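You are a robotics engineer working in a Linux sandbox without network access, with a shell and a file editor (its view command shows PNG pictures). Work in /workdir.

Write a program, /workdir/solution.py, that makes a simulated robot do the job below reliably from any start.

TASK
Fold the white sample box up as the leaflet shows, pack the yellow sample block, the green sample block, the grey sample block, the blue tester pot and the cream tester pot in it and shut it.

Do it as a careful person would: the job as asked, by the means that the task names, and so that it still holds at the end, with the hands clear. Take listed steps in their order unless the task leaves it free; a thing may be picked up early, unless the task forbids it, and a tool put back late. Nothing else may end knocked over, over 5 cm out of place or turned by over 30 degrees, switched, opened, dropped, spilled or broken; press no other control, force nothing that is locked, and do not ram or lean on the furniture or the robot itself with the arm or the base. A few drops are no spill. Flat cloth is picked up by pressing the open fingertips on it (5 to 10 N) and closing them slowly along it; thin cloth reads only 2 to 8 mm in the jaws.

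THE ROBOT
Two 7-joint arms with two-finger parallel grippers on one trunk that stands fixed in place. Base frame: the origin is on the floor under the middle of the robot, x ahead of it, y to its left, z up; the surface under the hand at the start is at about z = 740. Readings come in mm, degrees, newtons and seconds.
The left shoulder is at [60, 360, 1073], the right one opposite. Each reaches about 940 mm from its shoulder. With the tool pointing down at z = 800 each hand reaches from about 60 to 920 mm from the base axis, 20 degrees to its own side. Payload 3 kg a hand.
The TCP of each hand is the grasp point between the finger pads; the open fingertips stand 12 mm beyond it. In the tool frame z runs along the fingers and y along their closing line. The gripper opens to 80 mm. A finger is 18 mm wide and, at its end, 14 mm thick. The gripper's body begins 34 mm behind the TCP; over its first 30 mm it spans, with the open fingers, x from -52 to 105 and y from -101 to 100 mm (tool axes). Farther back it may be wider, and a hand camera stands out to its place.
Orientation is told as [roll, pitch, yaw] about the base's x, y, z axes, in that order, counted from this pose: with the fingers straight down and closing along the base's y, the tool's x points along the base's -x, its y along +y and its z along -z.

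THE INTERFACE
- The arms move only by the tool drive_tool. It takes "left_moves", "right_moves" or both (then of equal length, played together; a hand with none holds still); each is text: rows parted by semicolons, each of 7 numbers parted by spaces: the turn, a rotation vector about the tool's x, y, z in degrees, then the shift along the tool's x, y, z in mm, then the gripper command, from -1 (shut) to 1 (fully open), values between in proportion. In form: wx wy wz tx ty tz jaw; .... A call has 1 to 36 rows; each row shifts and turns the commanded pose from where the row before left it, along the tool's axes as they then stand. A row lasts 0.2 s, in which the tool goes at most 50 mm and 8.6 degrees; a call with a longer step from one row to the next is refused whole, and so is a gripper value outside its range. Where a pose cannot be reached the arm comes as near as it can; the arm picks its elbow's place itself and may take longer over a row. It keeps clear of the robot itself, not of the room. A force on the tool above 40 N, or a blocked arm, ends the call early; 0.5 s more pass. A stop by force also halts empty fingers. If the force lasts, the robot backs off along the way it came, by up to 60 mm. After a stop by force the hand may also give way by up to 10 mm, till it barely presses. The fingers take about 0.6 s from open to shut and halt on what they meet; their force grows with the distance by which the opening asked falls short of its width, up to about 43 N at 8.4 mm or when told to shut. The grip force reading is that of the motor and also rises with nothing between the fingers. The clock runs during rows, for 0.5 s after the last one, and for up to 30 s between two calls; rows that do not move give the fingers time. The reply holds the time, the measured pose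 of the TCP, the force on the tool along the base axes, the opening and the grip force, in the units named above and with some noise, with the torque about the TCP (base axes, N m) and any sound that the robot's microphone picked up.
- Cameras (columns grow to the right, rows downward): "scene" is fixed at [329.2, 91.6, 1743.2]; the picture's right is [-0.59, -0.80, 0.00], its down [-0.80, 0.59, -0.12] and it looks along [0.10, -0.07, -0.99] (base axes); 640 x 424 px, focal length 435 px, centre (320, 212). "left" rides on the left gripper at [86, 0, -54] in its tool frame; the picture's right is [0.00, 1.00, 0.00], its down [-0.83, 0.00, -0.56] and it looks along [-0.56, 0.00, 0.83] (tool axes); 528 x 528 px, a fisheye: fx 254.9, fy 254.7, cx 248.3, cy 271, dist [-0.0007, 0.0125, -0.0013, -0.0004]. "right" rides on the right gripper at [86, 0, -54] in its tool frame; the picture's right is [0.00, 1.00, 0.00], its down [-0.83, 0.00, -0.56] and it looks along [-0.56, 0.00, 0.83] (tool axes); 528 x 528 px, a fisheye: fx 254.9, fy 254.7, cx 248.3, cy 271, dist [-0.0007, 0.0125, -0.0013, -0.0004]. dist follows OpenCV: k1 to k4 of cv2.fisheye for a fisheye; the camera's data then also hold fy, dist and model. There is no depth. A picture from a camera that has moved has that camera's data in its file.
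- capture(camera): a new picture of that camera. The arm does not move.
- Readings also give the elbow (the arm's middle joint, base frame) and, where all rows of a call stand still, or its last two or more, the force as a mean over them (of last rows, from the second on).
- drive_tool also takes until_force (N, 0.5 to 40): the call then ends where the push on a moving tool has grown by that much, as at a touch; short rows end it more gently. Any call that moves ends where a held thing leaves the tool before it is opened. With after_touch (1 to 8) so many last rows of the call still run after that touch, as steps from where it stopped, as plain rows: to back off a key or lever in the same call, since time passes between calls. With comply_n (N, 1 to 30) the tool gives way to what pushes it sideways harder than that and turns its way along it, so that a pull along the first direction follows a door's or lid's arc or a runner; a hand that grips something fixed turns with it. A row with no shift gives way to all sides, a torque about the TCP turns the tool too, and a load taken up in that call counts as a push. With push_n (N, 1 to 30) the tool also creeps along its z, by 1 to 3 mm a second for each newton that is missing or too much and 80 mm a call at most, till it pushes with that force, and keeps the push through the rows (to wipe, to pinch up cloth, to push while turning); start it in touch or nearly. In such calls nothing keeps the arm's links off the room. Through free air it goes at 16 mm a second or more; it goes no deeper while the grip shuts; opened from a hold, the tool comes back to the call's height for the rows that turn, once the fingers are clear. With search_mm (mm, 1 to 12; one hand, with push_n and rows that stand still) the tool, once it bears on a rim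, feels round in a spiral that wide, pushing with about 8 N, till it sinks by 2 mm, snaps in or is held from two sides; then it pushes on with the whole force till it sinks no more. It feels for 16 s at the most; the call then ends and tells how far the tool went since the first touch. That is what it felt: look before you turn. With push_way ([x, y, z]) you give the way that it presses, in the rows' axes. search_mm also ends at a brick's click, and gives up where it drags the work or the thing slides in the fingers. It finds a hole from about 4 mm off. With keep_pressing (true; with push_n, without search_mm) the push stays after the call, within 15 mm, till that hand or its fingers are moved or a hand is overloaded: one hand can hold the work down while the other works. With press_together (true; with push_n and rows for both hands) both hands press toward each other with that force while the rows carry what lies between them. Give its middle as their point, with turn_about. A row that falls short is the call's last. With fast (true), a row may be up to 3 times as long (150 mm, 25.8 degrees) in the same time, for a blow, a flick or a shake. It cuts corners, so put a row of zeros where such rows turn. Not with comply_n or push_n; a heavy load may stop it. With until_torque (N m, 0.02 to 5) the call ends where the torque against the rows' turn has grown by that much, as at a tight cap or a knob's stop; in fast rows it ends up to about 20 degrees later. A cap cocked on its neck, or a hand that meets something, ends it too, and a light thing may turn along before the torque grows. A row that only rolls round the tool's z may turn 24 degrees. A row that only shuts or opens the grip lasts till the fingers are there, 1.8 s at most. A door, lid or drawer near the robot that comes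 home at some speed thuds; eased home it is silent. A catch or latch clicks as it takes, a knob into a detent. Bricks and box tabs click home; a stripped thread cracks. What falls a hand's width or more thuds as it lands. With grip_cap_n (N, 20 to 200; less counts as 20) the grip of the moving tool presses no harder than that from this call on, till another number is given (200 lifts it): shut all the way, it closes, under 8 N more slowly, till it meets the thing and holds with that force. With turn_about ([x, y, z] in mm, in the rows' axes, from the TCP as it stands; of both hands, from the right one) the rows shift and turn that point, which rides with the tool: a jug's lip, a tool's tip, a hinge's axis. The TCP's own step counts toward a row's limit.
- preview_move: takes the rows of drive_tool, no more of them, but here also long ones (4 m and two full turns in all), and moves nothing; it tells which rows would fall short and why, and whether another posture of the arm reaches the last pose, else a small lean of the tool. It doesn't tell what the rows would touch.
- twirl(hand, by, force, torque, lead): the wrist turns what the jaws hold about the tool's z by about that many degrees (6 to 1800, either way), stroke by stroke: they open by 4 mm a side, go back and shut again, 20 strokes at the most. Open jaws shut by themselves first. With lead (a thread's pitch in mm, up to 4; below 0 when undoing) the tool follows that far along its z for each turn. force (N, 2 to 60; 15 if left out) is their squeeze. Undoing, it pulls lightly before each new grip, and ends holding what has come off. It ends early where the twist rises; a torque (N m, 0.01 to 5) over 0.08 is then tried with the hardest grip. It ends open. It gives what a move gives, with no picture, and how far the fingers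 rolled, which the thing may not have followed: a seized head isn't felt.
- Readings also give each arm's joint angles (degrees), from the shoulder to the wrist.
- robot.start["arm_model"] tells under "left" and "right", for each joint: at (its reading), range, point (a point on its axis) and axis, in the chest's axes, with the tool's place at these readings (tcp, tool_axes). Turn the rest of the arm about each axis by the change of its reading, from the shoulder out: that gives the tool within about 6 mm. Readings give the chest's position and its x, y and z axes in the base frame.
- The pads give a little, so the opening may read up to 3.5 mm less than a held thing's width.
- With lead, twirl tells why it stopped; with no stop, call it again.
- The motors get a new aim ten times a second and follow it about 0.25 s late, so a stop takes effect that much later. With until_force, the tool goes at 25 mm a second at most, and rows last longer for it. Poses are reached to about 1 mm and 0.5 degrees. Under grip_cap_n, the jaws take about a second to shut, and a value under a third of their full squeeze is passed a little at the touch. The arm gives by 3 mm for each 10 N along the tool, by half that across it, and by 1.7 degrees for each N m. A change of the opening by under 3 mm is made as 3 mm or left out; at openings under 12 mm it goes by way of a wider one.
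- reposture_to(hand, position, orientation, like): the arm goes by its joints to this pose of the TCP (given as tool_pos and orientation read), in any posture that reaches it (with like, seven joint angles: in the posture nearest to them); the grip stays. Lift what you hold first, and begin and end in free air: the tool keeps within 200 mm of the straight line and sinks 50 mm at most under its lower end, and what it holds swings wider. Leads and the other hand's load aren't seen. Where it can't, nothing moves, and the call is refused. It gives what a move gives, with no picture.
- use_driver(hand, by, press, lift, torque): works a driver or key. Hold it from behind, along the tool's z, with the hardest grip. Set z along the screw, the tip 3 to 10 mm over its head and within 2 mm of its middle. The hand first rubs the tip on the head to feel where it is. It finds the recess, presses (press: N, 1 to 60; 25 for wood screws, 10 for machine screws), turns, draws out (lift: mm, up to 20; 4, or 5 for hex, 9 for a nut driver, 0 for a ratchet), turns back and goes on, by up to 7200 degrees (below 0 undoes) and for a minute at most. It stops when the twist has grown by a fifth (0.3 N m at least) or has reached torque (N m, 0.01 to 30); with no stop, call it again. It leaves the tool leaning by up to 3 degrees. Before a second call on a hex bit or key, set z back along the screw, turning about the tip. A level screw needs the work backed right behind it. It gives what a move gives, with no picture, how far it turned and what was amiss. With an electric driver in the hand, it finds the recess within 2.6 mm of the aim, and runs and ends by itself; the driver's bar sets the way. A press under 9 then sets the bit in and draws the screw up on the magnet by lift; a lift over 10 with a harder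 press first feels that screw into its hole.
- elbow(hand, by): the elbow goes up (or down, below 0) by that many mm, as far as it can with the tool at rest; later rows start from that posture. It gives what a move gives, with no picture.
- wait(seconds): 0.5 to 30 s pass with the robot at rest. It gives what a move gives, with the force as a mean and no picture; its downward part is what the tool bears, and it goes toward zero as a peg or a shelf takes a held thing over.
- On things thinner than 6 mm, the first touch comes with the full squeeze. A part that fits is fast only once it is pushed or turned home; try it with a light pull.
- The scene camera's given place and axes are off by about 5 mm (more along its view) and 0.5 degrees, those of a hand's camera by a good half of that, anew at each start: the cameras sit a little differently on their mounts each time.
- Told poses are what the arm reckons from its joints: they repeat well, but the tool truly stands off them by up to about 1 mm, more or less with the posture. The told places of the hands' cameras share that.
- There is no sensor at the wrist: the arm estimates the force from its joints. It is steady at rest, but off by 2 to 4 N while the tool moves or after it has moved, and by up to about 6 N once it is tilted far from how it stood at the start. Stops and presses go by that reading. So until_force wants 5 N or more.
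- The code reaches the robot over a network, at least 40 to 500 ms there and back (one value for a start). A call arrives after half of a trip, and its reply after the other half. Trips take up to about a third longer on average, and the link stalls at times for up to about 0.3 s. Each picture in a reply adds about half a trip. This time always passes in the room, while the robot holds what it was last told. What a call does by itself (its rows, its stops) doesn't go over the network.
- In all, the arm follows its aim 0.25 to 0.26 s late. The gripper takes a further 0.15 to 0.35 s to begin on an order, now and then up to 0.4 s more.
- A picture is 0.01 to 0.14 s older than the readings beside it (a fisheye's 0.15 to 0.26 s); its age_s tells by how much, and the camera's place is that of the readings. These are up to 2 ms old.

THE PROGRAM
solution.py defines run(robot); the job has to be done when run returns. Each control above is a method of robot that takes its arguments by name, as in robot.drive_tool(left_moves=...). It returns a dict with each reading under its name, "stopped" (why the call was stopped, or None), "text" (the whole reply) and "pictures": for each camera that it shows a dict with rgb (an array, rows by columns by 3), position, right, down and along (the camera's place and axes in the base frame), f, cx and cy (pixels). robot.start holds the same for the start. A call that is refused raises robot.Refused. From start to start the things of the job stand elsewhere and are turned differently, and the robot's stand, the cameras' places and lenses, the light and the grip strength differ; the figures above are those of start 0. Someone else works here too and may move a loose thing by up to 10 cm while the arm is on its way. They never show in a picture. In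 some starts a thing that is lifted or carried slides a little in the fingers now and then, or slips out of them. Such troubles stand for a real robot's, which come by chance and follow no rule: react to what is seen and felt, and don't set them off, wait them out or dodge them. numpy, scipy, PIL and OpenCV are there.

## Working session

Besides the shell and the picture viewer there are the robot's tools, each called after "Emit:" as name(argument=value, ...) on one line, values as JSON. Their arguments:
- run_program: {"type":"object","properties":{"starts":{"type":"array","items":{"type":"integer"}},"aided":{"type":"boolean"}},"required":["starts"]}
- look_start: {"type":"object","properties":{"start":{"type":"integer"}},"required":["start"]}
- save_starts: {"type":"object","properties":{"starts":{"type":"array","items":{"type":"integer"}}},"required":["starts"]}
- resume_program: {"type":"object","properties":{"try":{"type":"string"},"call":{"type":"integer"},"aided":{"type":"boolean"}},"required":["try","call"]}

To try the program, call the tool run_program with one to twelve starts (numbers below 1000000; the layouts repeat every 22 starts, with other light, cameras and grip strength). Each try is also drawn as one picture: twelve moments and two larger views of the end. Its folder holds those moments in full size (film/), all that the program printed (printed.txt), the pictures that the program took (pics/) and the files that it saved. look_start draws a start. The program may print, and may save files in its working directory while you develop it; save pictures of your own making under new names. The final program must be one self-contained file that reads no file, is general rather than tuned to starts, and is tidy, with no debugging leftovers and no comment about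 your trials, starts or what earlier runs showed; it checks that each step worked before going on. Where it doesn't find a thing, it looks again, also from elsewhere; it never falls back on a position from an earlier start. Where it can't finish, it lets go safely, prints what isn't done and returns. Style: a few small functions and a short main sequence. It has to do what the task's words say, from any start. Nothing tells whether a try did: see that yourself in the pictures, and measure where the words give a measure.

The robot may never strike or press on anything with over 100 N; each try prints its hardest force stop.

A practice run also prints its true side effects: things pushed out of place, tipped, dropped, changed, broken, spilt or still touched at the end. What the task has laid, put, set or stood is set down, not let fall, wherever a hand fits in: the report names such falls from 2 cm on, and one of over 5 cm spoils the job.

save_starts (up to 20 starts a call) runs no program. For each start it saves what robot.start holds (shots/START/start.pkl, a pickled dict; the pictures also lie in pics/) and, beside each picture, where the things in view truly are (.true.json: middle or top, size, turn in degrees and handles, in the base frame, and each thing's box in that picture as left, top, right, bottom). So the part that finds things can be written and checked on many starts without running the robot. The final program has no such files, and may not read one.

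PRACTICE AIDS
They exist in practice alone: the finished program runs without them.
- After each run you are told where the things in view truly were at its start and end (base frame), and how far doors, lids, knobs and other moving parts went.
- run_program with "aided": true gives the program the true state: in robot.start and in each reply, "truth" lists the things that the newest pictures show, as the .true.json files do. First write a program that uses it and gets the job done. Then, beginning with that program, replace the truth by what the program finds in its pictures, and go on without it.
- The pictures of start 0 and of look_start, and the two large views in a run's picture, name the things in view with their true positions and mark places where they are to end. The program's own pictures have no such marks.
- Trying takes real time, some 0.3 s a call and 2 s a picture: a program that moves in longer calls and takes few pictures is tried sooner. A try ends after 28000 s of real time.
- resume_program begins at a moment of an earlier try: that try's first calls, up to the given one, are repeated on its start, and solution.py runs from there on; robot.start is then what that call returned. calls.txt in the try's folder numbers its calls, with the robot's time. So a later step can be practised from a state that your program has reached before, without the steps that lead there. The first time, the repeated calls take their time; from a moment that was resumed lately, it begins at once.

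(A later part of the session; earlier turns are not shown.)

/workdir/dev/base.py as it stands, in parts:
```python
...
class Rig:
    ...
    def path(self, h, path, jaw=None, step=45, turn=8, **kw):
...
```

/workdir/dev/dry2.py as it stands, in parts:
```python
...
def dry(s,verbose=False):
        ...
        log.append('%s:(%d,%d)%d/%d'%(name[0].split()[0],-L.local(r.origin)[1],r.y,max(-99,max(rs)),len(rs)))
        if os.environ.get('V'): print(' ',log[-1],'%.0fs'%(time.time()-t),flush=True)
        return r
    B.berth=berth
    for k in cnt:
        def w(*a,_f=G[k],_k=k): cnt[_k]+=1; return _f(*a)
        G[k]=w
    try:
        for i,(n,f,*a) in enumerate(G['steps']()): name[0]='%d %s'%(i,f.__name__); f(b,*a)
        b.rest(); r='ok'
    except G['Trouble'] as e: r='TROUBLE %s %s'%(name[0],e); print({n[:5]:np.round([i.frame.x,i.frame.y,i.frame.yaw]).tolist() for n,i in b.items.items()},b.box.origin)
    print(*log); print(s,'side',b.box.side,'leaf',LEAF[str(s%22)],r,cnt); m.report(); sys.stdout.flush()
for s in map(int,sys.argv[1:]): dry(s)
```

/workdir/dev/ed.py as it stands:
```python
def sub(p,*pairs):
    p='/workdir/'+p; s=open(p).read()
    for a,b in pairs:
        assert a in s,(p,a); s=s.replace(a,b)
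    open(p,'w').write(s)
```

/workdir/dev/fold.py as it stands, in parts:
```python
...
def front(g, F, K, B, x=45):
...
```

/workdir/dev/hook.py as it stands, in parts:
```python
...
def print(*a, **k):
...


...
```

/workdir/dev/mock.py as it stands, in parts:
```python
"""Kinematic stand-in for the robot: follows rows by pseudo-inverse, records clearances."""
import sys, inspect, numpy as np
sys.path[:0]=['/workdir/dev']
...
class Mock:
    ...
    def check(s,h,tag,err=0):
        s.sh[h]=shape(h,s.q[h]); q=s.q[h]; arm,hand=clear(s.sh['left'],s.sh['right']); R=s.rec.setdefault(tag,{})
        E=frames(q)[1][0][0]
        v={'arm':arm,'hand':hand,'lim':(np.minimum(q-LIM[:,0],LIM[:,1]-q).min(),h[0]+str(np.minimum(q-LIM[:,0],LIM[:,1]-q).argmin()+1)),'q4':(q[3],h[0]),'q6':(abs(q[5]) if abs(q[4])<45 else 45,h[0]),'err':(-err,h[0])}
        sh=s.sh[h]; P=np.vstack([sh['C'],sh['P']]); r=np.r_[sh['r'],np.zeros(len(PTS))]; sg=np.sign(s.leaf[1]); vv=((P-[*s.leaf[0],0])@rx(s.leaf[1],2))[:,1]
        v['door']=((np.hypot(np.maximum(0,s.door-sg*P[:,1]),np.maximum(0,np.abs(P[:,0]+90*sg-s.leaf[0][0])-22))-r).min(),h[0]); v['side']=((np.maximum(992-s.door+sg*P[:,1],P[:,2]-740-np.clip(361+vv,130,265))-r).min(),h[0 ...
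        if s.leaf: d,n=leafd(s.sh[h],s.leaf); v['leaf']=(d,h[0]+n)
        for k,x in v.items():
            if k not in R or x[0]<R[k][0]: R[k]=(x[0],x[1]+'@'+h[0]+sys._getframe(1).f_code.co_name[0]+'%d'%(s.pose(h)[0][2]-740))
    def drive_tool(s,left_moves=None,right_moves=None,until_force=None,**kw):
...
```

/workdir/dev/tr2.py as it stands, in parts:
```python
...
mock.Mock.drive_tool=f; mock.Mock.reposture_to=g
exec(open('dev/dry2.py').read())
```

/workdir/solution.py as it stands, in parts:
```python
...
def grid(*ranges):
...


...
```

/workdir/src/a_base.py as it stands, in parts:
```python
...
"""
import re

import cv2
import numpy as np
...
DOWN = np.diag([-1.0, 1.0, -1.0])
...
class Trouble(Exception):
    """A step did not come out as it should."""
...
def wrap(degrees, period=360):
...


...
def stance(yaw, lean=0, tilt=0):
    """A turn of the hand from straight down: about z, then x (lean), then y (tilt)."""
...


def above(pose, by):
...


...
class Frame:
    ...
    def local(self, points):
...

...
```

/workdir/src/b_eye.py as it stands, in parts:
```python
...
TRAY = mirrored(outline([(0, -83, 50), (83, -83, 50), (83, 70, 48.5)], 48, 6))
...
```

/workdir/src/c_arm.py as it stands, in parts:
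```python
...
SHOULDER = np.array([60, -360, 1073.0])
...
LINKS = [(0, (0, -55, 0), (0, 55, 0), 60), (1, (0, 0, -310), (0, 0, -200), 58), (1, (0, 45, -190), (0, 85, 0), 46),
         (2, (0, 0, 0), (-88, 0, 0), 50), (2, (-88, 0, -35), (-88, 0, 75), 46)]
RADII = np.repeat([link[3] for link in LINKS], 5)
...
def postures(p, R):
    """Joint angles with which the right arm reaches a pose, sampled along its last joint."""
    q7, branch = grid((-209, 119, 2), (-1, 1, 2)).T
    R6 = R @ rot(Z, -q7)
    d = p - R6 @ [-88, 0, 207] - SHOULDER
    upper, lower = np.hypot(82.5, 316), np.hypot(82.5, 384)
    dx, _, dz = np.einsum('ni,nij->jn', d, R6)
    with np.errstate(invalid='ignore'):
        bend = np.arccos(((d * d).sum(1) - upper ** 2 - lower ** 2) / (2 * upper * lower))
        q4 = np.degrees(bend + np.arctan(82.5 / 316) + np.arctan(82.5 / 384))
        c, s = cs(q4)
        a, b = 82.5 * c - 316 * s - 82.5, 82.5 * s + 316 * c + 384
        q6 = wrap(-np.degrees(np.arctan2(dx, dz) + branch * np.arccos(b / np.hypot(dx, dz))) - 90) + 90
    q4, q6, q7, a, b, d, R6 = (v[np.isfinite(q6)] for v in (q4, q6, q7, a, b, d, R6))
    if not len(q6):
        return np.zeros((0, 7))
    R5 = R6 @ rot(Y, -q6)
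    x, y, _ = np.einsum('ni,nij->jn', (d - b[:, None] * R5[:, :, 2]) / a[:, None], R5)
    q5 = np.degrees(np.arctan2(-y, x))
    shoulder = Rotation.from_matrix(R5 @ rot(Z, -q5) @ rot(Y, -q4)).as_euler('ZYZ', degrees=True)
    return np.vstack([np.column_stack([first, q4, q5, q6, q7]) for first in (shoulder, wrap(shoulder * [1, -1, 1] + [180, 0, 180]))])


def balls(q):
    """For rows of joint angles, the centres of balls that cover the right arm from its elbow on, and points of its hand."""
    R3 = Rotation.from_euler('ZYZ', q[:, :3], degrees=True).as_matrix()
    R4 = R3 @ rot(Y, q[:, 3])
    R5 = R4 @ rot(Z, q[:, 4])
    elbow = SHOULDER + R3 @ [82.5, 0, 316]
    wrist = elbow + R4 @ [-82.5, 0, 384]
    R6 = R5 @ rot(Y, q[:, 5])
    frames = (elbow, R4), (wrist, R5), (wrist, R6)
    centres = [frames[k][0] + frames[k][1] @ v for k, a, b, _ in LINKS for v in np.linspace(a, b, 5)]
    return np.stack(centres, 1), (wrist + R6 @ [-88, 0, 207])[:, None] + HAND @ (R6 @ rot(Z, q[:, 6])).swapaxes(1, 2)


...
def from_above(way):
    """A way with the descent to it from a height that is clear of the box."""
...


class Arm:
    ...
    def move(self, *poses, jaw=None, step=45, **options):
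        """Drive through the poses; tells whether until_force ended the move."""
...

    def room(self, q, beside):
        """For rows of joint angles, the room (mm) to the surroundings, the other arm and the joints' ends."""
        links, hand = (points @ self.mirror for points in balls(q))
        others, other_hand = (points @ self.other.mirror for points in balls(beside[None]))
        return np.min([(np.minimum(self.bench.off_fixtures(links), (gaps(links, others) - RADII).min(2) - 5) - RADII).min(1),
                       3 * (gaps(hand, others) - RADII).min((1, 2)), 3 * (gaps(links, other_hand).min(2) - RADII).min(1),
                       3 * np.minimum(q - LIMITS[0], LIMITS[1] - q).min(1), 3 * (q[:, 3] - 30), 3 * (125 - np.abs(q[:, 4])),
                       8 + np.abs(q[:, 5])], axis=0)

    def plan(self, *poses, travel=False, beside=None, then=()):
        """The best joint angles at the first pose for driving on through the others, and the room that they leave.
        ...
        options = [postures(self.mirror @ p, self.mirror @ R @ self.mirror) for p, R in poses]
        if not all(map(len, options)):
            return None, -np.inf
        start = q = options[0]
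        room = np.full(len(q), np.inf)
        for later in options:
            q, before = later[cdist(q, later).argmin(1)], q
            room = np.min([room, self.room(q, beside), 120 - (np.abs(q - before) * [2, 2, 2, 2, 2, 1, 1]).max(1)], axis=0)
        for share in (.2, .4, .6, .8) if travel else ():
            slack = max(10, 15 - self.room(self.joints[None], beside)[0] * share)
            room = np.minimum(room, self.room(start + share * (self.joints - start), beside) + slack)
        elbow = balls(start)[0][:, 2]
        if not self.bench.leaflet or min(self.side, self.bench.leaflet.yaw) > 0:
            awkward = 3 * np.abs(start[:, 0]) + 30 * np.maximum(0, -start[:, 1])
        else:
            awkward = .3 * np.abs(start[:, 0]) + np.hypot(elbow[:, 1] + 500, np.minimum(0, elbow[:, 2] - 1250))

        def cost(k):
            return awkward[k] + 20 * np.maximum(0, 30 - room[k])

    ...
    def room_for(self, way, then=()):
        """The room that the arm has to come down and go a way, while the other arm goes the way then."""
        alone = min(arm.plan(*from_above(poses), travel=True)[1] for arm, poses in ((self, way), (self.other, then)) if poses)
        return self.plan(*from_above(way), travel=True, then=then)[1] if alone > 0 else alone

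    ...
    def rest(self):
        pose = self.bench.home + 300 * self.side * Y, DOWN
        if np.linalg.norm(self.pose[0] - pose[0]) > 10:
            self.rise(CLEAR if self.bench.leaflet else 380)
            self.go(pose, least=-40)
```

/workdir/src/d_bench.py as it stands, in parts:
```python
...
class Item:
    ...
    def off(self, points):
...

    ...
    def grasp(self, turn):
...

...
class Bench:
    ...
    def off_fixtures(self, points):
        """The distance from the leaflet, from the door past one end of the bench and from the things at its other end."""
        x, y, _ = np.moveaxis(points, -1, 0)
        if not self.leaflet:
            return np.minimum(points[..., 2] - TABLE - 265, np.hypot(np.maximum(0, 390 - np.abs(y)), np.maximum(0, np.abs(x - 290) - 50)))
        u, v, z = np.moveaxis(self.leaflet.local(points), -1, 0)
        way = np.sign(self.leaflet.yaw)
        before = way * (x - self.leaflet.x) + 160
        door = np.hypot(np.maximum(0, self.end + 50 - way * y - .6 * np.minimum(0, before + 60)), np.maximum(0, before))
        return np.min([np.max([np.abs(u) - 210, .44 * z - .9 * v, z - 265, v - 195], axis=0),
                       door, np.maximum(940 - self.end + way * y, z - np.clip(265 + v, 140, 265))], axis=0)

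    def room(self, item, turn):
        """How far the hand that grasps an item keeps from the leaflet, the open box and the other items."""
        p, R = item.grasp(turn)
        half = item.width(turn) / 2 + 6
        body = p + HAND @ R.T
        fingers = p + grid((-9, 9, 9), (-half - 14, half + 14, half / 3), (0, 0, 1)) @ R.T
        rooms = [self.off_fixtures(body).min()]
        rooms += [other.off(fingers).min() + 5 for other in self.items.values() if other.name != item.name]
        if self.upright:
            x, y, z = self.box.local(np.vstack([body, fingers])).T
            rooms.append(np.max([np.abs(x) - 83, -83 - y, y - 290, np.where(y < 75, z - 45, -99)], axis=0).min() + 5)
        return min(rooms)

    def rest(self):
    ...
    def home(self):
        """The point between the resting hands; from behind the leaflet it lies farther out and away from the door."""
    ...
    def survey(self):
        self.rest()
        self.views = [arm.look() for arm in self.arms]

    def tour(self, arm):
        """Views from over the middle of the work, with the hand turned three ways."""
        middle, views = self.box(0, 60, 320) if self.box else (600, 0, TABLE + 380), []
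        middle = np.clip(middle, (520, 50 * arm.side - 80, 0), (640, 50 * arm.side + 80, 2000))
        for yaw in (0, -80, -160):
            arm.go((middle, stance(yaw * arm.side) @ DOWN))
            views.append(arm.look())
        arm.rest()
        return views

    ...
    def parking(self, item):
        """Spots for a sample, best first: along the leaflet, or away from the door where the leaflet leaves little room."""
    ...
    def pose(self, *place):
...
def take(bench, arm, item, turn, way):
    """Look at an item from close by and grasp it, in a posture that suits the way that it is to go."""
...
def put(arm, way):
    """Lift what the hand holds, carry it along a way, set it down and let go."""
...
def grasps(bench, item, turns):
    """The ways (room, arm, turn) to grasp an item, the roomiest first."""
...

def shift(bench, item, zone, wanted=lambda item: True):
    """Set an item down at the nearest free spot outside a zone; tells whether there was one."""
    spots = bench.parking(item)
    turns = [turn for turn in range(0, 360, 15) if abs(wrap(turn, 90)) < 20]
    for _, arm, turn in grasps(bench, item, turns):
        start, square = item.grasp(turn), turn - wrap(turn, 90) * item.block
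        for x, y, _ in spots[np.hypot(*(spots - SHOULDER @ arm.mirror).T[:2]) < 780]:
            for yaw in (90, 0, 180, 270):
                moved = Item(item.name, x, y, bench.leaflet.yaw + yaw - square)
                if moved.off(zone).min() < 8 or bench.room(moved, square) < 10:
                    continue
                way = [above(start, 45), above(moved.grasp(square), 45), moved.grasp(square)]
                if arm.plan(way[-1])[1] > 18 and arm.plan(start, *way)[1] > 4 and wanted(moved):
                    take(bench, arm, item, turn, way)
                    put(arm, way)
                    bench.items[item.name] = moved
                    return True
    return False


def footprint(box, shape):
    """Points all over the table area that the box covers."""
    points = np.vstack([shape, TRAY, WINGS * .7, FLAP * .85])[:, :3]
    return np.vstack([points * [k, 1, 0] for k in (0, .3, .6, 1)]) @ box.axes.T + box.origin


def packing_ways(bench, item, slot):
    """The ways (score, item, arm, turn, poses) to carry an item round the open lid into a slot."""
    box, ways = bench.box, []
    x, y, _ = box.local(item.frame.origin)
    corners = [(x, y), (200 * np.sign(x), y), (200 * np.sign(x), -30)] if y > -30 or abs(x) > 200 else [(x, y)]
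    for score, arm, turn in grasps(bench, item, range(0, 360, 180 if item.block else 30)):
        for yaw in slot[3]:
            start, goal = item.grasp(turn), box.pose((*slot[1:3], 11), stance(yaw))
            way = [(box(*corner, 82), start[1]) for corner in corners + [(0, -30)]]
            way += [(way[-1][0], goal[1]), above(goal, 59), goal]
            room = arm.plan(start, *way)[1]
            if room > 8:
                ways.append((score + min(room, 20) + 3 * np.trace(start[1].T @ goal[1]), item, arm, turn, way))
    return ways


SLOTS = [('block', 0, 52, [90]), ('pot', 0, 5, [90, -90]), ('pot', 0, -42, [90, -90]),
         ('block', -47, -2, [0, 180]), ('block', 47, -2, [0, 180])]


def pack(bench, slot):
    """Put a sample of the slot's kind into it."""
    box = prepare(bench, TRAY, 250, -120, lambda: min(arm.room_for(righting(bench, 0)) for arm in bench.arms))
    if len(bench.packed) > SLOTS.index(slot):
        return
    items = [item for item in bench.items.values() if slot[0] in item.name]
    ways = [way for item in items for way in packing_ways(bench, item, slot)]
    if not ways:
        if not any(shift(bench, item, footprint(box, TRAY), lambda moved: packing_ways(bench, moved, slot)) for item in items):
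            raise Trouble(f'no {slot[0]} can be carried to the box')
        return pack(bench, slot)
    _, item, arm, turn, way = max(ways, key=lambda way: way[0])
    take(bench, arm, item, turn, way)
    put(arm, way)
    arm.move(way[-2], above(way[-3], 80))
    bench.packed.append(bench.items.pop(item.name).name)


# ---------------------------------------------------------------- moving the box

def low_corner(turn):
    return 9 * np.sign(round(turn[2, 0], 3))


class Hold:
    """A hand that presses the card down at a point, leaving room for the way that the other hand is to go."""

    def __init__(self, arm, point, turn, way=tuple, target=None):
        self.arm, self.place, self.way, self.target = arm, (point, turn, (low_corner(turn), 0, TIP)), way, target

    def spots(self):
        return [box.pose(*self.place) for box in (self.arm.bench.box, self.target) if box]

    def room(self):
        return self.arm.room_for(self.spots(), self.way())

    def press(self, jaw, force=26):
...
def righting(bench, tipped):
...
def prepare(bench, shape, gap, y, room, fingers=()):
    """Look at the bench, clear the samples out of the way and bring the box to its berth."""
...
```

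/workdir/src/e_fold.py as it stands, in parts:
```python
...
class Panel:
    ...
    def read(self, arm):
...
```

```bash
cd /workdir; pkill -f dry2; cat > /tmp/e3.py <<'E'
import sys; sys.path.insert(0,'dev')
from ed import sub
s=open('src/d_bench.py').read()
a=s.index('def shift('); b=s.index('def footprint')
s=s[:a]+'''def shift(bench, item, zone, wanted=lambda item: True):
    """Set an item down at the best free spot outside a zone; tells whether there was one."""
    for _, arm, turn in grasps(bench, item, [turn for turn in range(0, 360, 15) if abs(wrap(turn, 90)) < 20])[:8]:
        start, square, spots = item.grasp(turn), turn - wrap(turn, 90) * item.block, bench.parking(item)
        while len(spots):
            options = [Item(item.name, *spots[0, :2], bench.leaflet.yaw + yaw - square) for yaw in (90, 0, 180, 270)]
            options = [moved for moved in options if moved.off(zone).min() > 8 and bench.room(moved, square) > 10]
            for moved in sorted(options, key=lambda moved: abs(wrap(moved.frame.yaw + square - item.frame.yaw - turn)) // 60):
                way = [above(start, 45), above(moved.grasp(square), 45), moved.grasp(square)]
                if arm.plan(way[-1])[1] > 18 and arm.plan(start, *way)[1] > 10 and wanted(moved):
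                    take(bench, arm, item, turn, way)
                    put(arm, way)
                    bench.items[item.name] = moved
                    return True
            spots = spots[np.linalg.norm(spots - spots[0], axis=1) > (40 if options else 0)]
    return False


'''+s[b:]
a=s.index('def packing_ways('); b=s.index('# ---------------------------------------------------------------- moving the box')
s=s[:a]+'''SLOTS = [('block', 0, 52, [90]), ('pot', 0, 5, [90, -90]), ('pot', 0, -42, [90, -90]),
         ('block', -47, -2, [0, 180]), ('block', 47, -2, [0, 180])]


def in_slot(bench, slot):
    return [bench.pose((*slot[1:3], 11), stance(yaw)) for yaw in slot[3]]


def packing_ways(bench, item, slot):
    """The ways (score, item, arm, turn, poses) to carry an item round the open lid into a slot."""
    box, ways = bench.box, []
    x, y, _ = box.local(item.frame.origin)
    corners = [(x, y), (200 * np.sign(x), y), (200 * np.sign(x), -30)] if y > -30 or abs(x) > 200 else [(x, y)]
    for score, arm, turn in grasps(bench, item, range(0, 360, 180 if item.block else 30)):
        for goal in in_slot(bench, slot):
            start = item.grasp(turn)
            way = [(box(*corner, 82), start[1]) for corner in corners + [(0, -30)]]
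            way += [(way[-1][0], goal[1]), above(goal, 59), goal]
            room = arm.plan(start, *way)[1]
            if room > 8:
                ways.append((score + min(room, 20) + 3 * np.trace(start[1].T @ goal[1]), item, arm, turn, way))
    return ways


def pack(bench, slot):
    """Put a sample of the slot's kind into it."""
    def items():
        return [item for item in bench.items.values() if slot[0] in item.name]

    def room():
        arms = {bench.arms[int(item.frame.y < bench.home[1])] for item in items()} or bench.arms
        reach = max(arm.room_for([bench.pose((0, -30, 70), stance(90)), goal]) for arm in arms for goal in in_slot(bench, slot))
        return min(reach, bench.front.room_for(righting(bench, 0)))

    box = prepare(bench, TRAY, 250, -120, room)
    if len(bench.packed) > SLOTS.index(slot):
        return
    ways = [way for item in items() for way in packing_ways(bench, item, slot)]
    if not ways:
        if not any(shift(bench, item, footprint(box, TRAY), lambda moved: packing_ways(bench, moved, slot)) for item in items()):
            raise Trouble(f'no {slot[0]} can be carried to the box')
        return pack(bench, slot)
    _, item, arm, turn, way = max(ways, key=lambda way: way[0])
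    take(bench, arm, item, turn, way)
    put(arm, way)
    arm.move(way[-2], above(way[-3], 80))
    bench.packed.append(bench.items.pop(item.name).name)


'''+s[b:]
open('src/d_bench.py','w').write(s)
E
python3 /tmp/e3.py
cat > dv <<'E'
#!/bin/bash
# mock with moves shown
V=1 ./dall "$@" >/dev/null; for s in "$@"; do cut -c1-${W:-330} /tmp/dry$s.txt | grep -v '^      q' | grep -v '^  [0-9]*:' | sed 's/  */ /g' | if [ -z "$M" ]; then grep -v -- '->'; else cat; fi; done
E
chmod +x dv; time M=1 timeout 570 ./dv 5 12
```

```text
 1 fold_side yello right 90 [583. -51. 71.] -> [ 607. -343. 760.]
 1 fold_side blue left 0 [587. 103. 147.] -> [ 629. -158. 760.]
 1 fold_side cream left 0 [622. 237. -9.] -> [577. 125. 760.]
 2 fold_side grey left 195 [569. 22. 0.] -> [550. 315. 760.]
 2 fold_side cream left 0 [577. 125. 188.] -> [586. 320. 760.]
 2 fold_side blue right 0 [ 629. -158. 188.] -> [ 644. -350. 760.]
 2 fold_side green right 0 [ 710. -228. -80.] -> [ 613. -391. 760.]
 13 pack green right 0 [ 613. -391. 278.] -> [ 772. -100. 763.]
 14 pack blue right 0 [ 644. -350. 188.] -> [ 778. -146. 763.]
{'yello': [607.0, -343.0, 8.0], 'grey ': [550.0, 315.0, 188.0], 'cream': [586.0, 320.0, 188.0]} [691.90178495 38.50322769 740. ]
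1:(262,25)21/27 2:(133,-58)12/56 3:(143,-41)29/5 4:(183,-36)18/1 5:(163,-38)33/2 6:(183,-36)18/1 7:(183,-36)32/1 8:(188,-201)33/1 9:(188,-201)34/1 10:(252,-198)22/3 11:(153,-201)25/1 12:(193,-201)40/1 13:(247,-151)35/1 14:(247,-151)41/1 15:(187,38)24/76
5 side 1 leaf [502, 42, 98.0] TROUBLE 15 pack no pot can be carried to the box {'shift': 8, 'slide': 10, 'carry_tray': 3}
 1 fold_side/rest | arm 19 plate/l7@rd96; hand 6 block/plate@rd138;
 1 fold_side/overbend | arm 15 plate/l7@rd75;
 2 fold_side/put | door -1 l@ld19;
 2 fold_side/scoop | arm 16 l6/plate@rd13;
 2 fold_side/overbend | arm 19 l6/plate@rd16;
 12 set_upright/let_go | side -21 r@rd64;
 12 set_upright/carry_tray | side -31 r@rd42;
 right [ 640. 30. 1060.] [128] hand [237]
 q [ 15 30 25 81 -13 72 41] el [ 267 -270 1309] arm@0=-19 hand@0=-36
 q [-101 -50 109 78 47 83 11] el [ 184 -120 1256] arm@0=-19 hand@0=-36 Tarm=-30
{'yello': [525.0, -194.0, -71.0], 'green': [525.0, -114.0, 107.0], 'grey ': [551.0, 153.0, -112.0], 'blue ': [604.0, -347.0, 125.0], 'cream': [532.0, 12.0, 99.0]} [732. 26. 740.]

12 side 1 leaf [447, -2, 98.0] TROUBLE 0 get_ready the right arm has no room {'shift': 0, 'slide': 0, 'carry_tray': 0}
real	0m46.845s
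user	0m47.060s
sys	0m0.531s
```

```bash
cd /workdir; cat > /tmp/e4.py <<'E'
import sys; sys.path.insert(0,'dev')
from ed import sub
sub('src/c_arm.py',
("return self.plan(*from_above(way), travel=True, then=then)[1] if alone > 0 else alone","return self.plan(*from_above(way), travel=True, then=then)[1] if then and alone > 0 else alone"))
sub('src/d_bench.py',
("middle = np.clip(middle, (520, 50 * arm.side - 80, 0), (640, 50 * arm.side + 80, 2000))","y = self.home[1] + 50 * arm.side\n        middle = np.clip(middle, (520, y - 80, 0), (640, y + 80, 2000))"),
("arm.plan(start, *way)[1] > 10 and","arm.room_for([start, *way]) > 10 and"),
("""    \"\"\"The ways (score, item, arm, turn, poses) to carry an item round the open lid into a slot.\"\"\"""","""    \"\"\"The ways (score, item, arm, turn, poses) to carry an item into a slot, low and round the open lid or else over it.\"\"\""""),
("""        for goal in in_slot(bench, slot):
            start = item.grasp(turn)
            way = [(box(*corner, 82), start[1]) for corner in corners + [(0, -30)]]
            way += [(way[-1][0], goal[1]), above(goal, 59), goal]
            room = arm.plan(start, *way)[1]
            if room > 8:
                ways.append((score + min(room, 20) + 3 * np.trace(start[1].T @ goal[1]), item, arm, turn, way))
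""","""        for goal, (route, height) in product(in_slot(bench, slot), ((corners, 82), ([(x, y)], 200))):
            start = item.grasp(turn)
            way = [(box(*corner, height), start[1]) for corner in route + [(0, -30)]]
            way += [(way[-1][0], goal[1]), (box(0, -30, 82), goal[1]), above(goal, 59), goal]
            room = arm.room_for([start, *way])
            if room > 8:
                ways.append((score + min(room, 20) + 3 * np.trace(start[1].T @ goal[1]) - height / 5, item, arm, turn, way))
"""))
sub('src/a_base.py',("import re\n","import re\nfrom itertools import product\n"))
E
python3 /tmp/e4.py; sed -n 90,140p dev/mock.py; time timeout 570 ./dv 5 12
```

```text
            for i,v in enumerate(rows):
                assert np.linalg.norm(v[:3])<=8.6 and np.linalg.norm(v[3:6])<=50,v
                p,R=s.cmd[h]; s.w[h]=max(3,(v[6]+1)*40)
                if not any(v[:6]): continue
                p,R=s.cmd[h]=p+R@v[3:6],R@Rot.from_rotvec(v[:3],degrees=True).as_matrix(); M=mir(h)
                s.q[h],err=follow(s.q[h],M@p,M@R@M); s.check(h,tag,err)
                if until_force and i>=len(rows)*.55: s.cmd[h]=s.pose(h); return s.reply('touch')
        return s.reply()
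    def reposture_to(s,hand,position,orientation,like):
        R=Rot.from_euler('xyz',orientation,degrees=True).as_matrix()@DOWN; Q=postures(hand,np.array(position),R,1); tag=s.tag()
        if not len(Q): s.check(hand,tag,999); s.cmd[hand]=np.array(position),R; return s.reply()
        Q2=Q.copy(); Q2[:,:3]=(Q[:,:3]*[1,-1,1]+[360,180,360])%360-180; Q=np.vstack([Q,Q2]); Q=np.vstack([Q,like]) if np.abs(fkj(np.array(like))[0]-mir(hand)@position).max()<1 else Q
        q0,q1=s.q[hand],Q[np.linalg.norm(Q-like,axis=1).argmin()]
        if q1[3]>162: print('REFUSED q4',tag)
        for t in np.linspace(0,1,10)[1:]:
            s.q[hand]=q0+(q1-q0)*t; s.check(hand,tag)
        s.cmd[hand]=s.pose(hand); return s.reply()
    def wait(s,seconds): return s.reply()
    def capture(s,camera): return s.reply()
    def report(s,all=False):
        LIMS={'arm':20,'hand':8,'lim':5,'q4':35,'q6':8,'err':-.5,'leaf':10,'door':10,'side':5}
        for tag,R in s.rec.items():
            t=' '.join('%s %d %s'%(k,*v)+';' for k,v in R.items() if all or v[0]<LIMS[k])
            if t: print('  ',tag,'|',t)
def load(path='/workdir/solution.py'):
    G={'print':lambda *a,**k:None,'open':lambda *a:open('/dev/null','w')}; exec(compile(open(path).read(),'sol','exec'),G); return G
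    
_load=load
def load(path='/workdir/solution.py'):
    G=_load(path); rd=G['Panel'].read
    G['Panel'].read=lambda s,arm:(max(rd(s,arm)[0],s.width+1),0.)
    return G
{'yello': [607.0, -343.0, 8.0], 'grey ': [550.0, 315.0, 188.0], 'cream': [586.0, 320.0, 188.0]} [691.90178495 38.50322769 740. ]
1:(262,25)21/27 2:(133,-58)12/56 3:(143,-41)29/5 4:(183,-36)18/1 5:(163,-38)33/2 6:(183,-36)18/1 7:(183,-36)32/1 8:(188,-201)33/1 9:(188,-201)34/1 10:(252,-198)22/3 11:(153,-201)25/1 12:(193,-201)40/1 13:(247,-151)35/1 14:(247,-151)41/1 15:(187,38)24/76
5 side 1 leaf [502, 42, 98.0] TROUBLE 15 pack no pot can be carried to the box {'shift': 8, 'slide': 10, 'carry_tray': 3}
 0 get_ready/tour | leaf -1 rcam@rr73;
 1 fold_side/rest | arm 19 plate/l7@rd96; hand 6 block/plate@rd138;
 1 fold_side/overbend | arm 15 plate/l7@rd75;
 2 fold_side/put | door -1 l@ld19;
 2 fold_side/scoop | arm 16 l6/plate@rd13;
 2 fold_side/overbend | arm 19 l6/plate@rd16;
 12 set_upright/let_go | side -21 r@rd64;
 12 set_upright/carry_tray | side -31 r@rd42;
 left [ 640. -22. 1060.] [132] hand [233]
 q [ 46 28 -16 82 8 71 -51] el [ 228 219 1315] Tfix=-11
 q [-115 -34 138 82 23 74 -59] el [ 205 179 1303]
{'yello': [525.0, -194.0, -71.0], 'green': [525.0, -114.0, 107.0], 'grey ': [551.0, 153.0, -112.0], 'blue ': [604.0, -347.0, 125.0], 'cream': [532.0, 12.0, 99.0]} [732. 26. 740.]

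12 side 1 leaf [447, -2, 98.0] TROUBLE 0 get_ready the left arm has no room {'shift': 0, 'slide': 0, 'carry_tray': 0}
real	0m54.246s
user	0m54.476s
sys	0m0.488s
```

```bash
cd /workdir; cat > /tmp/e5.py <<'E'
import sys; sys.path.insert(0,'dev')
from ed import sub
sub('src/c_arm.py',
("""    def room(self, q, beside):
        \"\"\"For rows of joint angles, the room (mm) to the surroundings, the other arm and the joints' ends.\"\"\"""",
"""    def room(self, q, beside, floor=0):
        \"\"\"For rows of joint angles, the room (mm) to the surroundings, the other arm, the joints' ends and a floor.\"\"\""""),
("8 + np.abs(q[:, 5])], axis=0)","8 + np.abs(q[:, 5]), hand[..., 2].min(1) - floor], axis=0)"),
("""        for share in (.2, .4, .6, .8) if travel else ():
            slack = max(10, 15 - self.room(self.joints[None], beside)[0] * share)
            room = np.minimum(room, self.room(start + share * (self.joints - start), beside) + slack)
""","""        floor = min(self.pose[0][2], poses[0][0][2]) - 65
        for share in (.2, .4, .6, .8) if travel else ():
            slack = max(10, 15 - self.room(self.joints[None], beside)[0] * share)
            room = np.minimum(room, self.room(start + share * (self.joints - start), beside, floor) + slack)
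"""))
sub('dev/mock.py',("        if q1[3]>162","        if os.environ.get('Q'): print('  Q',tag,hand[0],np.round(position).astype(int),q1.round().astype(int))\n        if q1[3]>162"),("import sys,","import os, sys,"))
E
python3 /tmp/e5.py; Q=1 ./dv 12 5 | grep -v '^ Q [1-9] \|^ Q 1[01345]' | head -50
```

```text
 Q 0 get_ready/rest l [ 600 300 1130] [-62 -7 66 113 7 70 1]
 Q 0 get_ready/rest r [ 600 -300 1130] [-62 -7 66 113 7 70 1]
 Q 0 get_ready/tour l [ 640 -22 1060] [-124 -30 150 82 15 72 25]
 left [ 640. -22. 1060.] [132] hand [233]
 q [ 46 28 -16 82 8 71 -51] el [ 228 219 1315] Tfix=-11
 q [-115 -34 138 82 23 74 -59] el [ 205 179 1303]
{'yello': [525.0, -194.0, -71.0], 'green': [525.0, -114.0, 107.0], 'grey ': [551.0, 153.0, -112.0], 'blue ': [604.0, -347.0, 125.0], 'cream': [532.0, 12.0, 99.0]} [732. 26. 740.]

12 side 1 leaf [447, -2, 98.0] TROUBLE 0 get_ready the left arm has no room {'shift': 0, 'slide': 0, 'carry_tray': 0}
 Q 0 get_ready/rest r [ 600 -300 1130] [ 118 7 -114 113 7 70 1]
 Q 0 get_ready/rest l [ 600 300 1130] [ 111 10 -109 113 10 70 -1]
 Q 0 get_ready/tour l [ 640 78 1060] [ 5 19 24 97 -8 66 31]
 Q 0 get_ready/tour l [ 640 78 1060] [ -2 20 32 97 -11 66 -47]
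 Q 0 get_ready/tour l [ 640 78 1060] [ -2 20 32 97 -11 66 -127]
 Q 0 get_ready/rest l [ 690 248 1130] [-5 15 17 91 -5 75 13]
 Q 0 get_ready/tour r [ 640 -22 1060] [ 8 24 27 89 -11 69 37]
 Q 0 get_ready/tour r [ 640 -22 1060] [-20 43 70 87 -41 78 -27]
 Q 0 get_ready/tour r [ 640 -22 1060] [-24 62 88 85 -61 91 -99]
 Q 0 get_ready/rest r [ 690 -352 1130] [-60 41 83 91 -40 85 25]
 Q 12 set_upright/rest r [ 690 -352 1130] [-60 41 83 91 -40 85 25]
 Q 12 set_upright/slide l [670 -53 950] [ 13 45 29 75 -22 65 -37]
 Q 12 set_upright/rest l [ 690 248 1130] [-5 15 17 91 -5 75 13]
 Q 12 set_upright/carry_tray r [ 637 -116 950] [-18 64 77 91 -84 113 -33]
 Q 12 set_upright/rest r [ 690 -352 1130] [-60 41 83 91 -40 85 25]
{'yello': [607.0, -343.0, 8.0], 'grey ': [550.0, 315.0, 188.0], 'cream': [586.0, 320.0, 188.0]} [711.70714632 41.28668971 740. ]
1:(262,25)21/27 2:(133,-58)12/56 3:(143,-41)29/5 4:(183,-36)18/1 5:(163,-38)33/2 6:(183,-36)18/1 7:(183,-36)32/1 8:(188,-201)33/1 9:(188,-201)34/1 10:(252,-198)22/3 11:(153,-201)25/1 12:(193,-201)40/1 13:(247,-151)35/1 14:(247,-151)41/1 15:(207,41)18/77
5 side 1 leaf [502, 42, 98.0] TROUBLE 15 pack no pot can be carried to the box {'shift': 8, 'slide': 10, 'carry_tray': 3}
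 1 fold_side/rest | arm 19 plate/l7@rd96; hand 6 block/plate@rd138;
 1 fold_side/overbend | arm 15 plate/l7@rd75;
 2 fold_side/put | door -1 l@ld19;
 2 fold_side/scoop | arm 16 l6/plate@rd13;
 2 fold_side/overbend | arm 19 l6/plate@rd16;
 12 set_upright/let_go | side -21 r@rd64;
 12 set_upright/carry_tray | side -31 r@rd42;
```

```bash
cd /workdir; cat > /tmp/e6.py <<'E'
import sys; sys.path.insert(0,'dev')
from ed import sub
sub('src/c_arm.py',
("sampled along its last joint.","found by sweeping its last joint and thinned out evenly."),
("grid((-209, 119, 2), (-1, 1, 2)).T","grid((-209, 119, .4), (-1, 1, 2)).T"),
("""    return np.vstack([np.column_stack([first, q4, q5, q6, q7]) for first in (shoulder, wrap(shoulder * [1, -1, 1] + [180, 0, 180]))])
""","""    q = np.column_stack([shoulder, q4, q5, q6, q7])
    q = q[np.unique(np.cumsum(np.abs(np.diff(q, axis=0, prepend=0)).max(1)) // 4, return_index=True)[1]]
    return np.vstack([q, np.hstack([wrap(q[:, :3] * [1, -1, 1] + [180, 0, 180]), q[:, 3:]])])
"""))
E
python3 /tmp/e6.py; ./mk final; python3 - <<'E'
import time,numpy as np
G={}; exec(open('/workdir/solution.py').read(),G)
for p in ([600,-300,1130],[700,-100,760],[450,-100,760]):
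    t=time.time(); q=G['postures'](np.array(p,float),G['DOWN']); t1=time.time(); G['balls'](q); print(len(q),t1-t,time.time()-t1)
E
time Q=1 ./dv 12 5 | grep -v '^ Q [1-9] \|^ Q 1[01345]' | head -50
```

```text
418 0.00327301025390625 0.002676248550415039
190 0.0020363330841064453 0.0013501644134521484
472 0.0027458667755126953 0.002826690673828125
 Q 0 get_ready/rest l [ 600 300 1130] [-65 -8 68 113 8 70 0]
 Q 0 get_ready/rest r [ 600 -300 1130] [-65 -8 68 113 8 70 0]
 Q 0 get_ready/tour l [ 640 -22 1060] [-126 -30 153 82 14 72 26]
 left [ 640. -22. 1060.] [198] hand [233]
 q [ 45 28 -15 82 7 71 -51] el [ 229 221 1316] Tfix=-12
 q [-112 -35 133 81 26 74 -61] el [ 201 171 1299]
{'yello': [525.0, -194.0, -71.0], 'green': [525.0, -114.0, 107.0], 'grey ': [551.0, 153.0, -112.0], 'blue ': [604.0, -347.0, 125.0], 'cream': [532.0, 12.0, 99.0]} [732. 26. 740.]

12 side 1 leaf [447, -2, 98.0] TROUBLE 0 get_ready the left arm has no room {'shift': 0, 'slide': 0, 'carry_tray': 0}
 Q 0 get_ready/rest r [ 600 -300 1130] [ 115 8 -112 113 8 70 0]
 Q 0 get_ready/rest l [ 600 300 1130] [ 111 10 -109 113 10 70 -1]
 Q 0 get_ready/tour l [ 640 78 1060] [ 2 19 27 97 -9 66 32]
 Q 0 get_ready/tour l [ 640 78 1060] [ -2 20 32 97 -11 66 -47]
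 Q 0 get_ready/tour l [ 640 78 1060] [ 0 20 30 97 -11 66 -127]
 Q 0 get_ready/rest l [ 690 248 1130] [ 1 15 10 91 -3 75 12]
 Q 0 get_ready/tour r [ 640 -22 1060] [ 9 24 25 89 -11 69 37]
 Q 0 get_ready/tour r [ 640 -22 1060] [-20 43 69 87 -40 78 -27]
 Q 0 get_ready/tour r [ 640 -22 1060] [-24 60 87 85 -60 90 -99]
 Q 0 get_ready/rest r [ 690 -352 1130] [-60 41 83 91 -40 85 25]
 Q 12 set_upright/rest r [ 690 -352 1130] [-60 41 83 91 -40 85 25]
 Q 12 set_upright/slide l [670 -53 950] [ 20 43 20 76 -15 64 -41]
 Q 12 set_upright/rest l [ 690 248 1130] [ 1 15 10 91 -3 75 12]
 Q 12 set_upright/carry_tray r [ 637 -116 950] [ -9 47 57 91 -67 98 -36]
 Q 12 set_upright/rest r [ 690 -352 1130] [-60 41 83 91 -40 85 25]
{'yello': [607.0, -343.0, 8.0], 'grey ': [644.0, -350.0, 188.0], 'cream': [552.0, 304.0, 188.0]} [691.90178495 38.50322769 740. ]
1:(262,25)23/27 2:(133,-58)14/56 3:(143,-41)29/5 4:(183,-36)18/1 5:(163,-38)31/2 6:(183,-36)18/1 7:(183,-36)32/1 8:(188,-201)33/1 9:(188,-201)32/1 10:(252,-198)27/3 11:(153,-201)28/1 12:(193,-201)30/1 13:(247,-151)31/1 14:(247,-151)43/1 15:(187,38)20/76
5 side 1 leaf [502, 42, 98.0] TROUBLE 15 pack no pot can be carried to the box {'shift': 9, 'slide': 10, 'carry_tray': 3}
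 2 fold_side/scoop | arm 17 l6/plate@rd13;
real	1m18.984s
user	1m16.394s
sys	0m3.349s
```

```bash
cd /workdir; cat > /tmp/e7.py <<'E'
import sys; sys.path.insert(0,'dev')
from ed import sub
sub('src/c_arm.py',
("pose = self.bench.home + 300 * self.side * Y, DOWN","pose = self.bench.home + (300 * Y * self.side if self.bench.leaflet else 40 * X + 240 * Y * self.side), DOWN"))
sub('src/d_bench.py',("np.hypot(np.maximum(0, 390 - np.abs(y)),","np.hypot(np.maximum(0, 390 - y),"))
sub('dev/dry2.py',("    except G['Trouble'] as e: r=","""    except G['Trouble'] as e:
        if 'carried' in str(e):
            for it in b.items.values():
                print(it.name,[(t,round(b.room(it,t)),[round(max(-99,x.plan(it.grasp(t))[1])) for x in b.arms]) for t in range(0,360,90)],[(round(s_),x.name,t) for s_,x,t in G['grasps'](b,it,range(0,360,30))])
        r="""))
E
python3 /tmp/e7.py; time ./dv 12 5 | head -50
```

```text
green sample block [(0, -3, [-99, -3]), (90, 16, [-99, 37]), (180, -3, [-99, -3]), (270, -6, [-99, -6])] [(21, 'right', 90), (-14, 'right', 120), (-19, 'right', 300)]
grey sample block [(0, 5, [-99, 36]), (90, 16, [-99, 30]), (180, 5, [-99, 36]), (270, 16, [-99, 36])] [(21, 'right', 270), (21, 'right', 90), (10, 'right', 0), (10, 'right', 180), (-15, 'right', 300), (-15, 'right', 120)]
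cream tester pot [(0, -36, [-3, -3]), (90, -27, [30, 22]), (180, -36, [-3, -3]), (270, -20, [-5, -5])] []
{'green': [616.0, -499.0, 188.0], 'grey ': [597.0, -453.0, 188.0], 'cream': [492.0, 210.0, 113.0]} [639.1504383 -21.49677231 740. ]
1:(262,-73)28/11 2:(153,-116)25/1 3:(183,-96)38/1 4:(183,-96)18/1 5:(183,-96)31/1 6:(203,-93)26/3 7:(183,-96)32/1 8:(188,-261)33/1 9:(188,-261)31/1 10:(252,-258)22/3 11:(153,-300)22/4 12:(193,-261)38/1 13:(247,-211)43/1 14:(247,-211)46/1 15:(187,-21)11/77
12 side 1 leaf [447, -2, 98.0] TROUBLE 15 pack no pot can be carried to the box {'shift': 8, 'slide': 9, 'carry_tray': 3}
 0 get_ready/rest | door 3 l@lr384;
 1 fold_side/fold_side | door -31 l@lr209;
 2 fold_side/let_go | door -26 l@ld132;
 2 fold_side/rest | door -32 l@ld222;
 5 fold_ear/rest | door 1 l@ld136;
 5 fold_ear/fold_ear | door -27 l@ld99;
 9 fold_flap/rest | door -2 l@ld222;
 12 set_upright/let_go | door 2 l@ld131;
 12 set_upright/rest | door 0 l@ld176;
yellow sample block [(0, 12, [-99, 43]), (90, 5, [-99, 43]), (180, 12, [-99, 41]), (270, 5, [-99, 31])] [(15, 'right', 180), (15, 'right', 0), (8, 'right', 90), (8, 'right', 270)]
grey sample block [(0, 12, [-99, 45]), (90, 5, [-99, 34]), (180, 12, [-99, 44]), (270, 5, [-99, 43])] [(16, 'right', 0), (16, 'right', 180), (9, 'right', 90), (9, 'right', 270)]
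cream tester pot [(0, -23, [24, -99]), (90, -25, [20, -99]), (180, -23, [22, -99]), (270, -25, [20, -99])] []
{'yello': [607.0, -343.0, 8.0], 'grey ': [644.0, -350.0, 188.0], 'cream': [552.0, 304.0, 188.0]} [691.90178495 38.50322769 740. ]
1:(262,25)23/27 2:(133,-58)14/56 3:(143,-41)29/5 4:(183,-36)18/1 5:(163,-38)31/2 6:(183,-36)18/1 7:(183,-36)32/1 8:(188,-201)33/1 9:(188,-201)32/1 10:(252,-198)27/3 11:(153,-201)28/1 12:(193,-201)30/1 13:(247,-151)31/1 14:(247,-151)43/1 15:(187,38)20/76
5 side 1 leaf [502, 42, 98.0] TROUBLE 15 pack no pot can be carried to the box {'shift': 9, 'slide': 10, 'carry_tray': 3}
 2 fold_side/scoop | arm 17 l6/plate@rd13;
real	1m21.830s
user	2m30.090s
sys	0m8.938s
```

```bash
cd /workdir; grep -n "def spheres" -A16 dev/ik.py | cut -c1-220; cat > /tmp/e8.py <<'E'
import sys; sys.path.insert(0,'dev')
from ed import sub
sub('src/c_arm.py',
("(2, (-88, 0, -35), (-88, 0, 75), 46)]","(2, (-88, 0, -35), (-88, 0, 75), 46), (3, (0, 0, 110), (40, 0, 280), 58)]"),
("frames = (elbow, R4), (wrist, R5), (wrist, R6)","frames = (elbow, R4), (wrist, R5), (wrist, R6), (SHOULDER, R3)"),
("cover the right arm from its elbow on, and","cover the right arm, and"))
sub('src/d_bench.py',
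("""    def items():
        return [item for item in bench.items.values() if slot[0] in item.name]

    def room():
        arms = {bench.arms[int(item.frame.y < bench.home[1])] for item in items()} or bench.arms
        reach = max(arm.room_for([bench.pose((0, -30, 70), stance(90)), goal]) for arm in arms for goal in in_slot(bench, slot))
        return min(reach, bench.front.room_for(righting(bench, 0)))

    box = prepare(bench, TRAY, 250, -120, room)
    if len(bench.packed) > SLOTS.index(slot):
        return
    ways = [way for item in items() for way in packing_ways(bench, item, slot)]
""","""    box = prepare(bench, TRAY, 250, -120, lambda: bench.front.room_for([bench.pose((47, 52, 11), stance(90))]))
    if len(bench.packed) > SLOTS.index(slot):
        return
    items = [item for item in bench.items.values() if slot[0] in item.name]
    ways = [way for item in items for way in packing_ways(bench, item, slot)]
"""),("for item in items()):","for item in items):"),
("""def in_slot(bench, slot):
    return [bench.pose((*slot[1:3], 11), stance(yaw)) for yaw in slot[3]]


""",""),
("""        for goal, (route, height) in product(in_slot(bench, slot), ((corners, 82), ([(x, y)], 200))):
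            start = item.grasp(turn)
""","""        for yaw, (route, height) in product(slot[3], ((corners, 82), ([(x, y)], 200))):
            start, goal = item.grasp(turn), box.pose((*slot[1:3], 11), stance(yaw))
"""),
("y - 290, np.where","y - 275, np.where"))
E
python3 /tmp/e8.py; time ./dv 12 5 1 13 20 | grep -v 'sample block\|tester pot'| head -70
```

```text
36:def spheres(h, q, n=6):
37-    F = frames(q); P = []; r = []; nm = []
38-    for k, a, b, rad, name in CAPS:
39-        for v in np.linspace(a, b, n):
40-            P.append(F[k][0] + F[k][1] @ v); r.append(rad); nm.append(name)
41-    return np.stack(P, 1) @ mir(h), np.array(r), nm
1:(262,-73)28/11 2:(153,-116)25/1 3:(183,-96)38/1 4:(183,-96)18/1 5:(183,-96)35/1 6:(203,-93)25/3 7:(183,-96)32/1 8:(188,-261)33/1 9:(188,-261)31/1 10:(252,-258)22/3 11:(153,-300)22/4 12:(193,-261)38/1 13:(247,-211)71/1 14:(247,-211)71/1 15:(247,-211)71/1 15:(247,-211)71/1 16:(247,-211)71/1 17:(247,-211)71/1 17:(247,-211)71/1 18
12 side 1 leaf [447, -2, 98.0] ok {'shift': 9, 'slide': 9, 'carry_tray': 3}
 0 get_ready/rest | door 3 l@lr384;
 2 fold_side/rest | door -29 l@ld222;
 9 fold_flap/rest | door -2 l@ld222;
 12 set_upright/let_go | door 2 l@ld131;
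 12 set_upright/rest | door 0 l@ld176;
1:(262,25)23/27 2:(133,-58)14/56 3:(143,-41)29/5 4:(183,-36)18/1 5:(163,-38)31/2 6:(183,-36)18/1 7:(183,-36)32/1 8:(188,-201)33/1 9:(188,-201)32/1 10:(252,-198)27/3 11:(153,-201)28/1 12:(193,-201)30/1 13:(227,-153)42/2 14:(227,-153)42/2 15:(227,-153)42/2 15:(227,-153)42/2 16:(227,-153)38/2 17:(227,-153)42/2 18:(188,-151)35/1
5 side 1 leaf [502, 42, 98.0] ok {'shift': 9, 'slide': 10, 'carry_tray': 3}
 2 fold_side/scoop | arm 17 l6/plate@rd13;
1:(264,22)24/3 2:(134,25)22/2 3:(184,3)37/1 4:(184,3)19/1 5:(184,3)33/1 6:(184,3)19/1 7:(184,3)32/1 8:(189,168)32/1 9:(189,168)30/1 10:(254,167)32/3 11:(154,168)37/1 12:(194,168)35/1 13:(249,118)46/1 14:(249,118)46/1 15:(249,118)46/1 16:(249,118)46/1 17:(249,118)46/1 18:(189,118)34/1
1 side -1 leaf [452, 125, 85.0] ok {'shift': 8, 'slide': 7, 'carry_tray': 3}
 2 fold_side/rest | hand -13 cam/l6@rd221;
 2 fold_side/put | leaf 9 rbody@rd64;
 left [ 640. -132. 1060.] [180] hand [232]
 q [ 15 89 124 50 -113 116 59] el [ 347 214 1126] fix@0=15 arm@0=7 hand@0=-62
 q [-117 -92 48 50 122 119 23] el [ 257 103 1116] fix@0=10 arm@0=-26 hand@0=-62 lim@0=20 Tfix=-40
{'yello': [417.0, -244.0, -78.0], 'green': [511.0, -93.0, 59.0], 'grey ': [542.0, 260.0, -36.0], 'blue ': [503.0, 3.0, 130.0], 'cream': [523.0, 122.0, -141.0]} [ 710. -209. 740.]

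13 side 1 leaf [445, 39, 92.0] TROUBLE 0 get_ready the left arm has no room {'shift': 0, 'slide': 0, 'carry_tray': 0}
1:(264,-25)30/3 2:(154,-26)20/1 3:(184,-6)30/1 4:(184,-6)30/1 5:(184,-6)32/1 6:(184,-6)19/1 7:(184,-6)32/1 8:(189,-171)30/1 9:(189,-171)37/1 10:(254,-170)22/3 11:(154,-171)32/1 12:(194,-171)35/1 13:(249,-121)35/1 13:(249,-121)35/1 14:(249,-121)35/1 15:(249,-121)35/1 15:(249,-121)35/1 16:(249,-121)35/1 17:(249,-121)35/1 17:(249,-
20 side 1 leaf [447, 149, 93.0] ok {'shift': 9, 'slide': 7, 'carry_tray': 3}
 15 pack/rest | hand -10 grip/body@lr265;
 18 shut/rest | side 2 r@rd144;
real	5m7.381s
user	8m24.978s
sys	0m42.915s
```

```bash
cd /workdir; python3 - <<'E'
import sys; sys.path.insert(0,'dev')
from ed import sub
sub('src/d_bench.py',("        middle, views = self.box(0, 60, 320)","        self.rest()\n        middle, views = self.box(0, 60, 320)"))
sub('dev/mock.py',("        for k,x in v.items():\n","        if os.environ.get('B') and min(v['door'][0],v['hand'][0])<0: print('  B',tag,h[0],s.pose(h)[0].round(),q.round().astype(int),E.round(),round(v['door'][0]),round(v['hand'][0]),v['hand'][1])\n        for k,x in v.items():\n"))
sub('dev/dry2.py',("enumerate(G['steps']()):","enumerate(G['steps']()[:int(os.environ.get('LAST',99))+1]):"))
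E
LAST=2 B=1 Q=1 ./dv 12 1 | grep '^ [QB] 2' | cut -c1-130 | head -70
```

```text
 Q 2 fold_side/rest l [ 690 148 1130] [ 53 25 -44 83 17 79 9]
 Q 2 fold_side/take r [ 525 -194 950] [ 43 1 -23 137 1 42 -180]
 Q 2 fold_side/rest r [ 690 -452 1130] [-65 34 74 90 -33 82 11]
 Q 2 fold_side/take r [ 525 -114 950] [ 61 7 -33 131 5 44 -173]
 Q 2 fold_side/rest r [ 690 -452 1130] [-65 34 74 90 -33 82 11]
 Q 2 fold_side/take l [532 12 950] [ 78 20 -44 117 19 49 -162]
 B 2 fold_side/rest l [492. 210. 940.] [ 82 -8 -64 144 -11 40 -145] [ 133. -376. 1391.] -6 496 body/grip
 B 2 fold_side/rest l [492. 210. 962.] [ 80 -12 -61 143 -16 44 -141] [ 126. -401. 1390.] -29 493 body/body
 Q 2 fold_side/rest l [ 690 148 1130] [ 65 34 -64 82 30 83 2]
 B 2 fold_side/rest l [527. 226. 984.] [ 78 -7 -61 136 -11 48 -125] [ 131. -375. 1391.] -10 492 body/body
 Q 2 fold_side/take r [ 576 -214 950] [ -60 36 80 126 -44 57 -142]
 Q 2 fold_side/rest r [ 690 -452 1130] [-65 34 74 90 -33 82 11]
 Q 2 fold_side/slide l [701 75 950] [ 30 34 -7 88 5 58 -61]
 Q 2 fold_side/rest l [ 690 148 1130] [ 53 25 -44 83 17 79 9]
 Q 2 fold_side/fold_side l [578 -53 950] [ 23 26 17 103 -5 48 -41]
 Q 2 fold_side/scoop r [ 766 -171 950] [-35 67 74 81 -53 69 -61]
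 Q 2 fold_side/rest r [ 690 -452 1130] [-65 34 74 90 -33 82 11]
 Q 2 fold_side/rest l [ 690 148 1130] [ 53 25 -44 83 17 79 9]
 Q 2 fold_side/rest r [ 690 -302 1130] [-56 46 88 89 -46 89 32]
 Q 2 fold_side/take r [ 447 -153 950] [-74 35 101 144 -45 53 -56]
 B 2 fold_side/rest r [561. 248. 895.] [ 25 73 59 50 -56 79 -108] [ 314. -162. 1127.] 320 0 cam/l7
 B 2 fold_side/rest r [561. 248. 917.] [ 25 71 60 49 -56 81 -108] [ 312. -162. 1136.] 320 -9 cam/l7
 B 2 fold_side/rest r [561. 248. 940.] [ 26 70 60 48 -55 84 -109] [ 308. -160. 1143.] 320 -9 cam/l6
 B 2 fold_side/rest r [561. 248. 962.] [ 27 69 61 46 -55 86 -109] [ 303. -156. 1149.] 320 -13 cam/l6
 Q 2 fold_side/rest r [ 690 -302 1130] [-56 46 88 89 -46 89 32]
 B 2 fold_side/rest r [ 649. 132. 1009.] [ 9 64 67 55 -53 86 -78] [ 343. -241. 1183.] 466 -13 body/grip
 Q 2 fold_side/take l [523 6 950] [ -4 19 43 118 -17 49 -144]
 Q 2 fold_side/rest l [ 690 298 1130] [ 0 13 6 92 -2 74 7]
 Q 2 fold_side/take l [545 124 950] [ 0 9 26 128 -5 44 -172]
 Q 2 fold_side/rest l [ 690 298 1130] [ 0 13 6 92 -2 74 7]
 Q 2 fold_side/slide r [ 695 -127 950] [-29 50 64 93 -48 68 -39]
 Q 2 fold_side/rest r [ 690 -302 1130] [-56 46 88 89 -46 89 32]
 Q 2 fold_side/fold_side r [541 -40 950] [-40 55 83 118 -59 64 -15]
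 Q 2 fold_side/scoop l [723 88 950] [-22 48 54 90 -29 53 -60]
 Q 2 fold_side/rest l [ 690 298 1130] [ 0 13 6 92 -2 74 7]
 Q 2 fold_side/rest r [ 690 -302 1130] [-56 46 88 89 -46 89 32]
```

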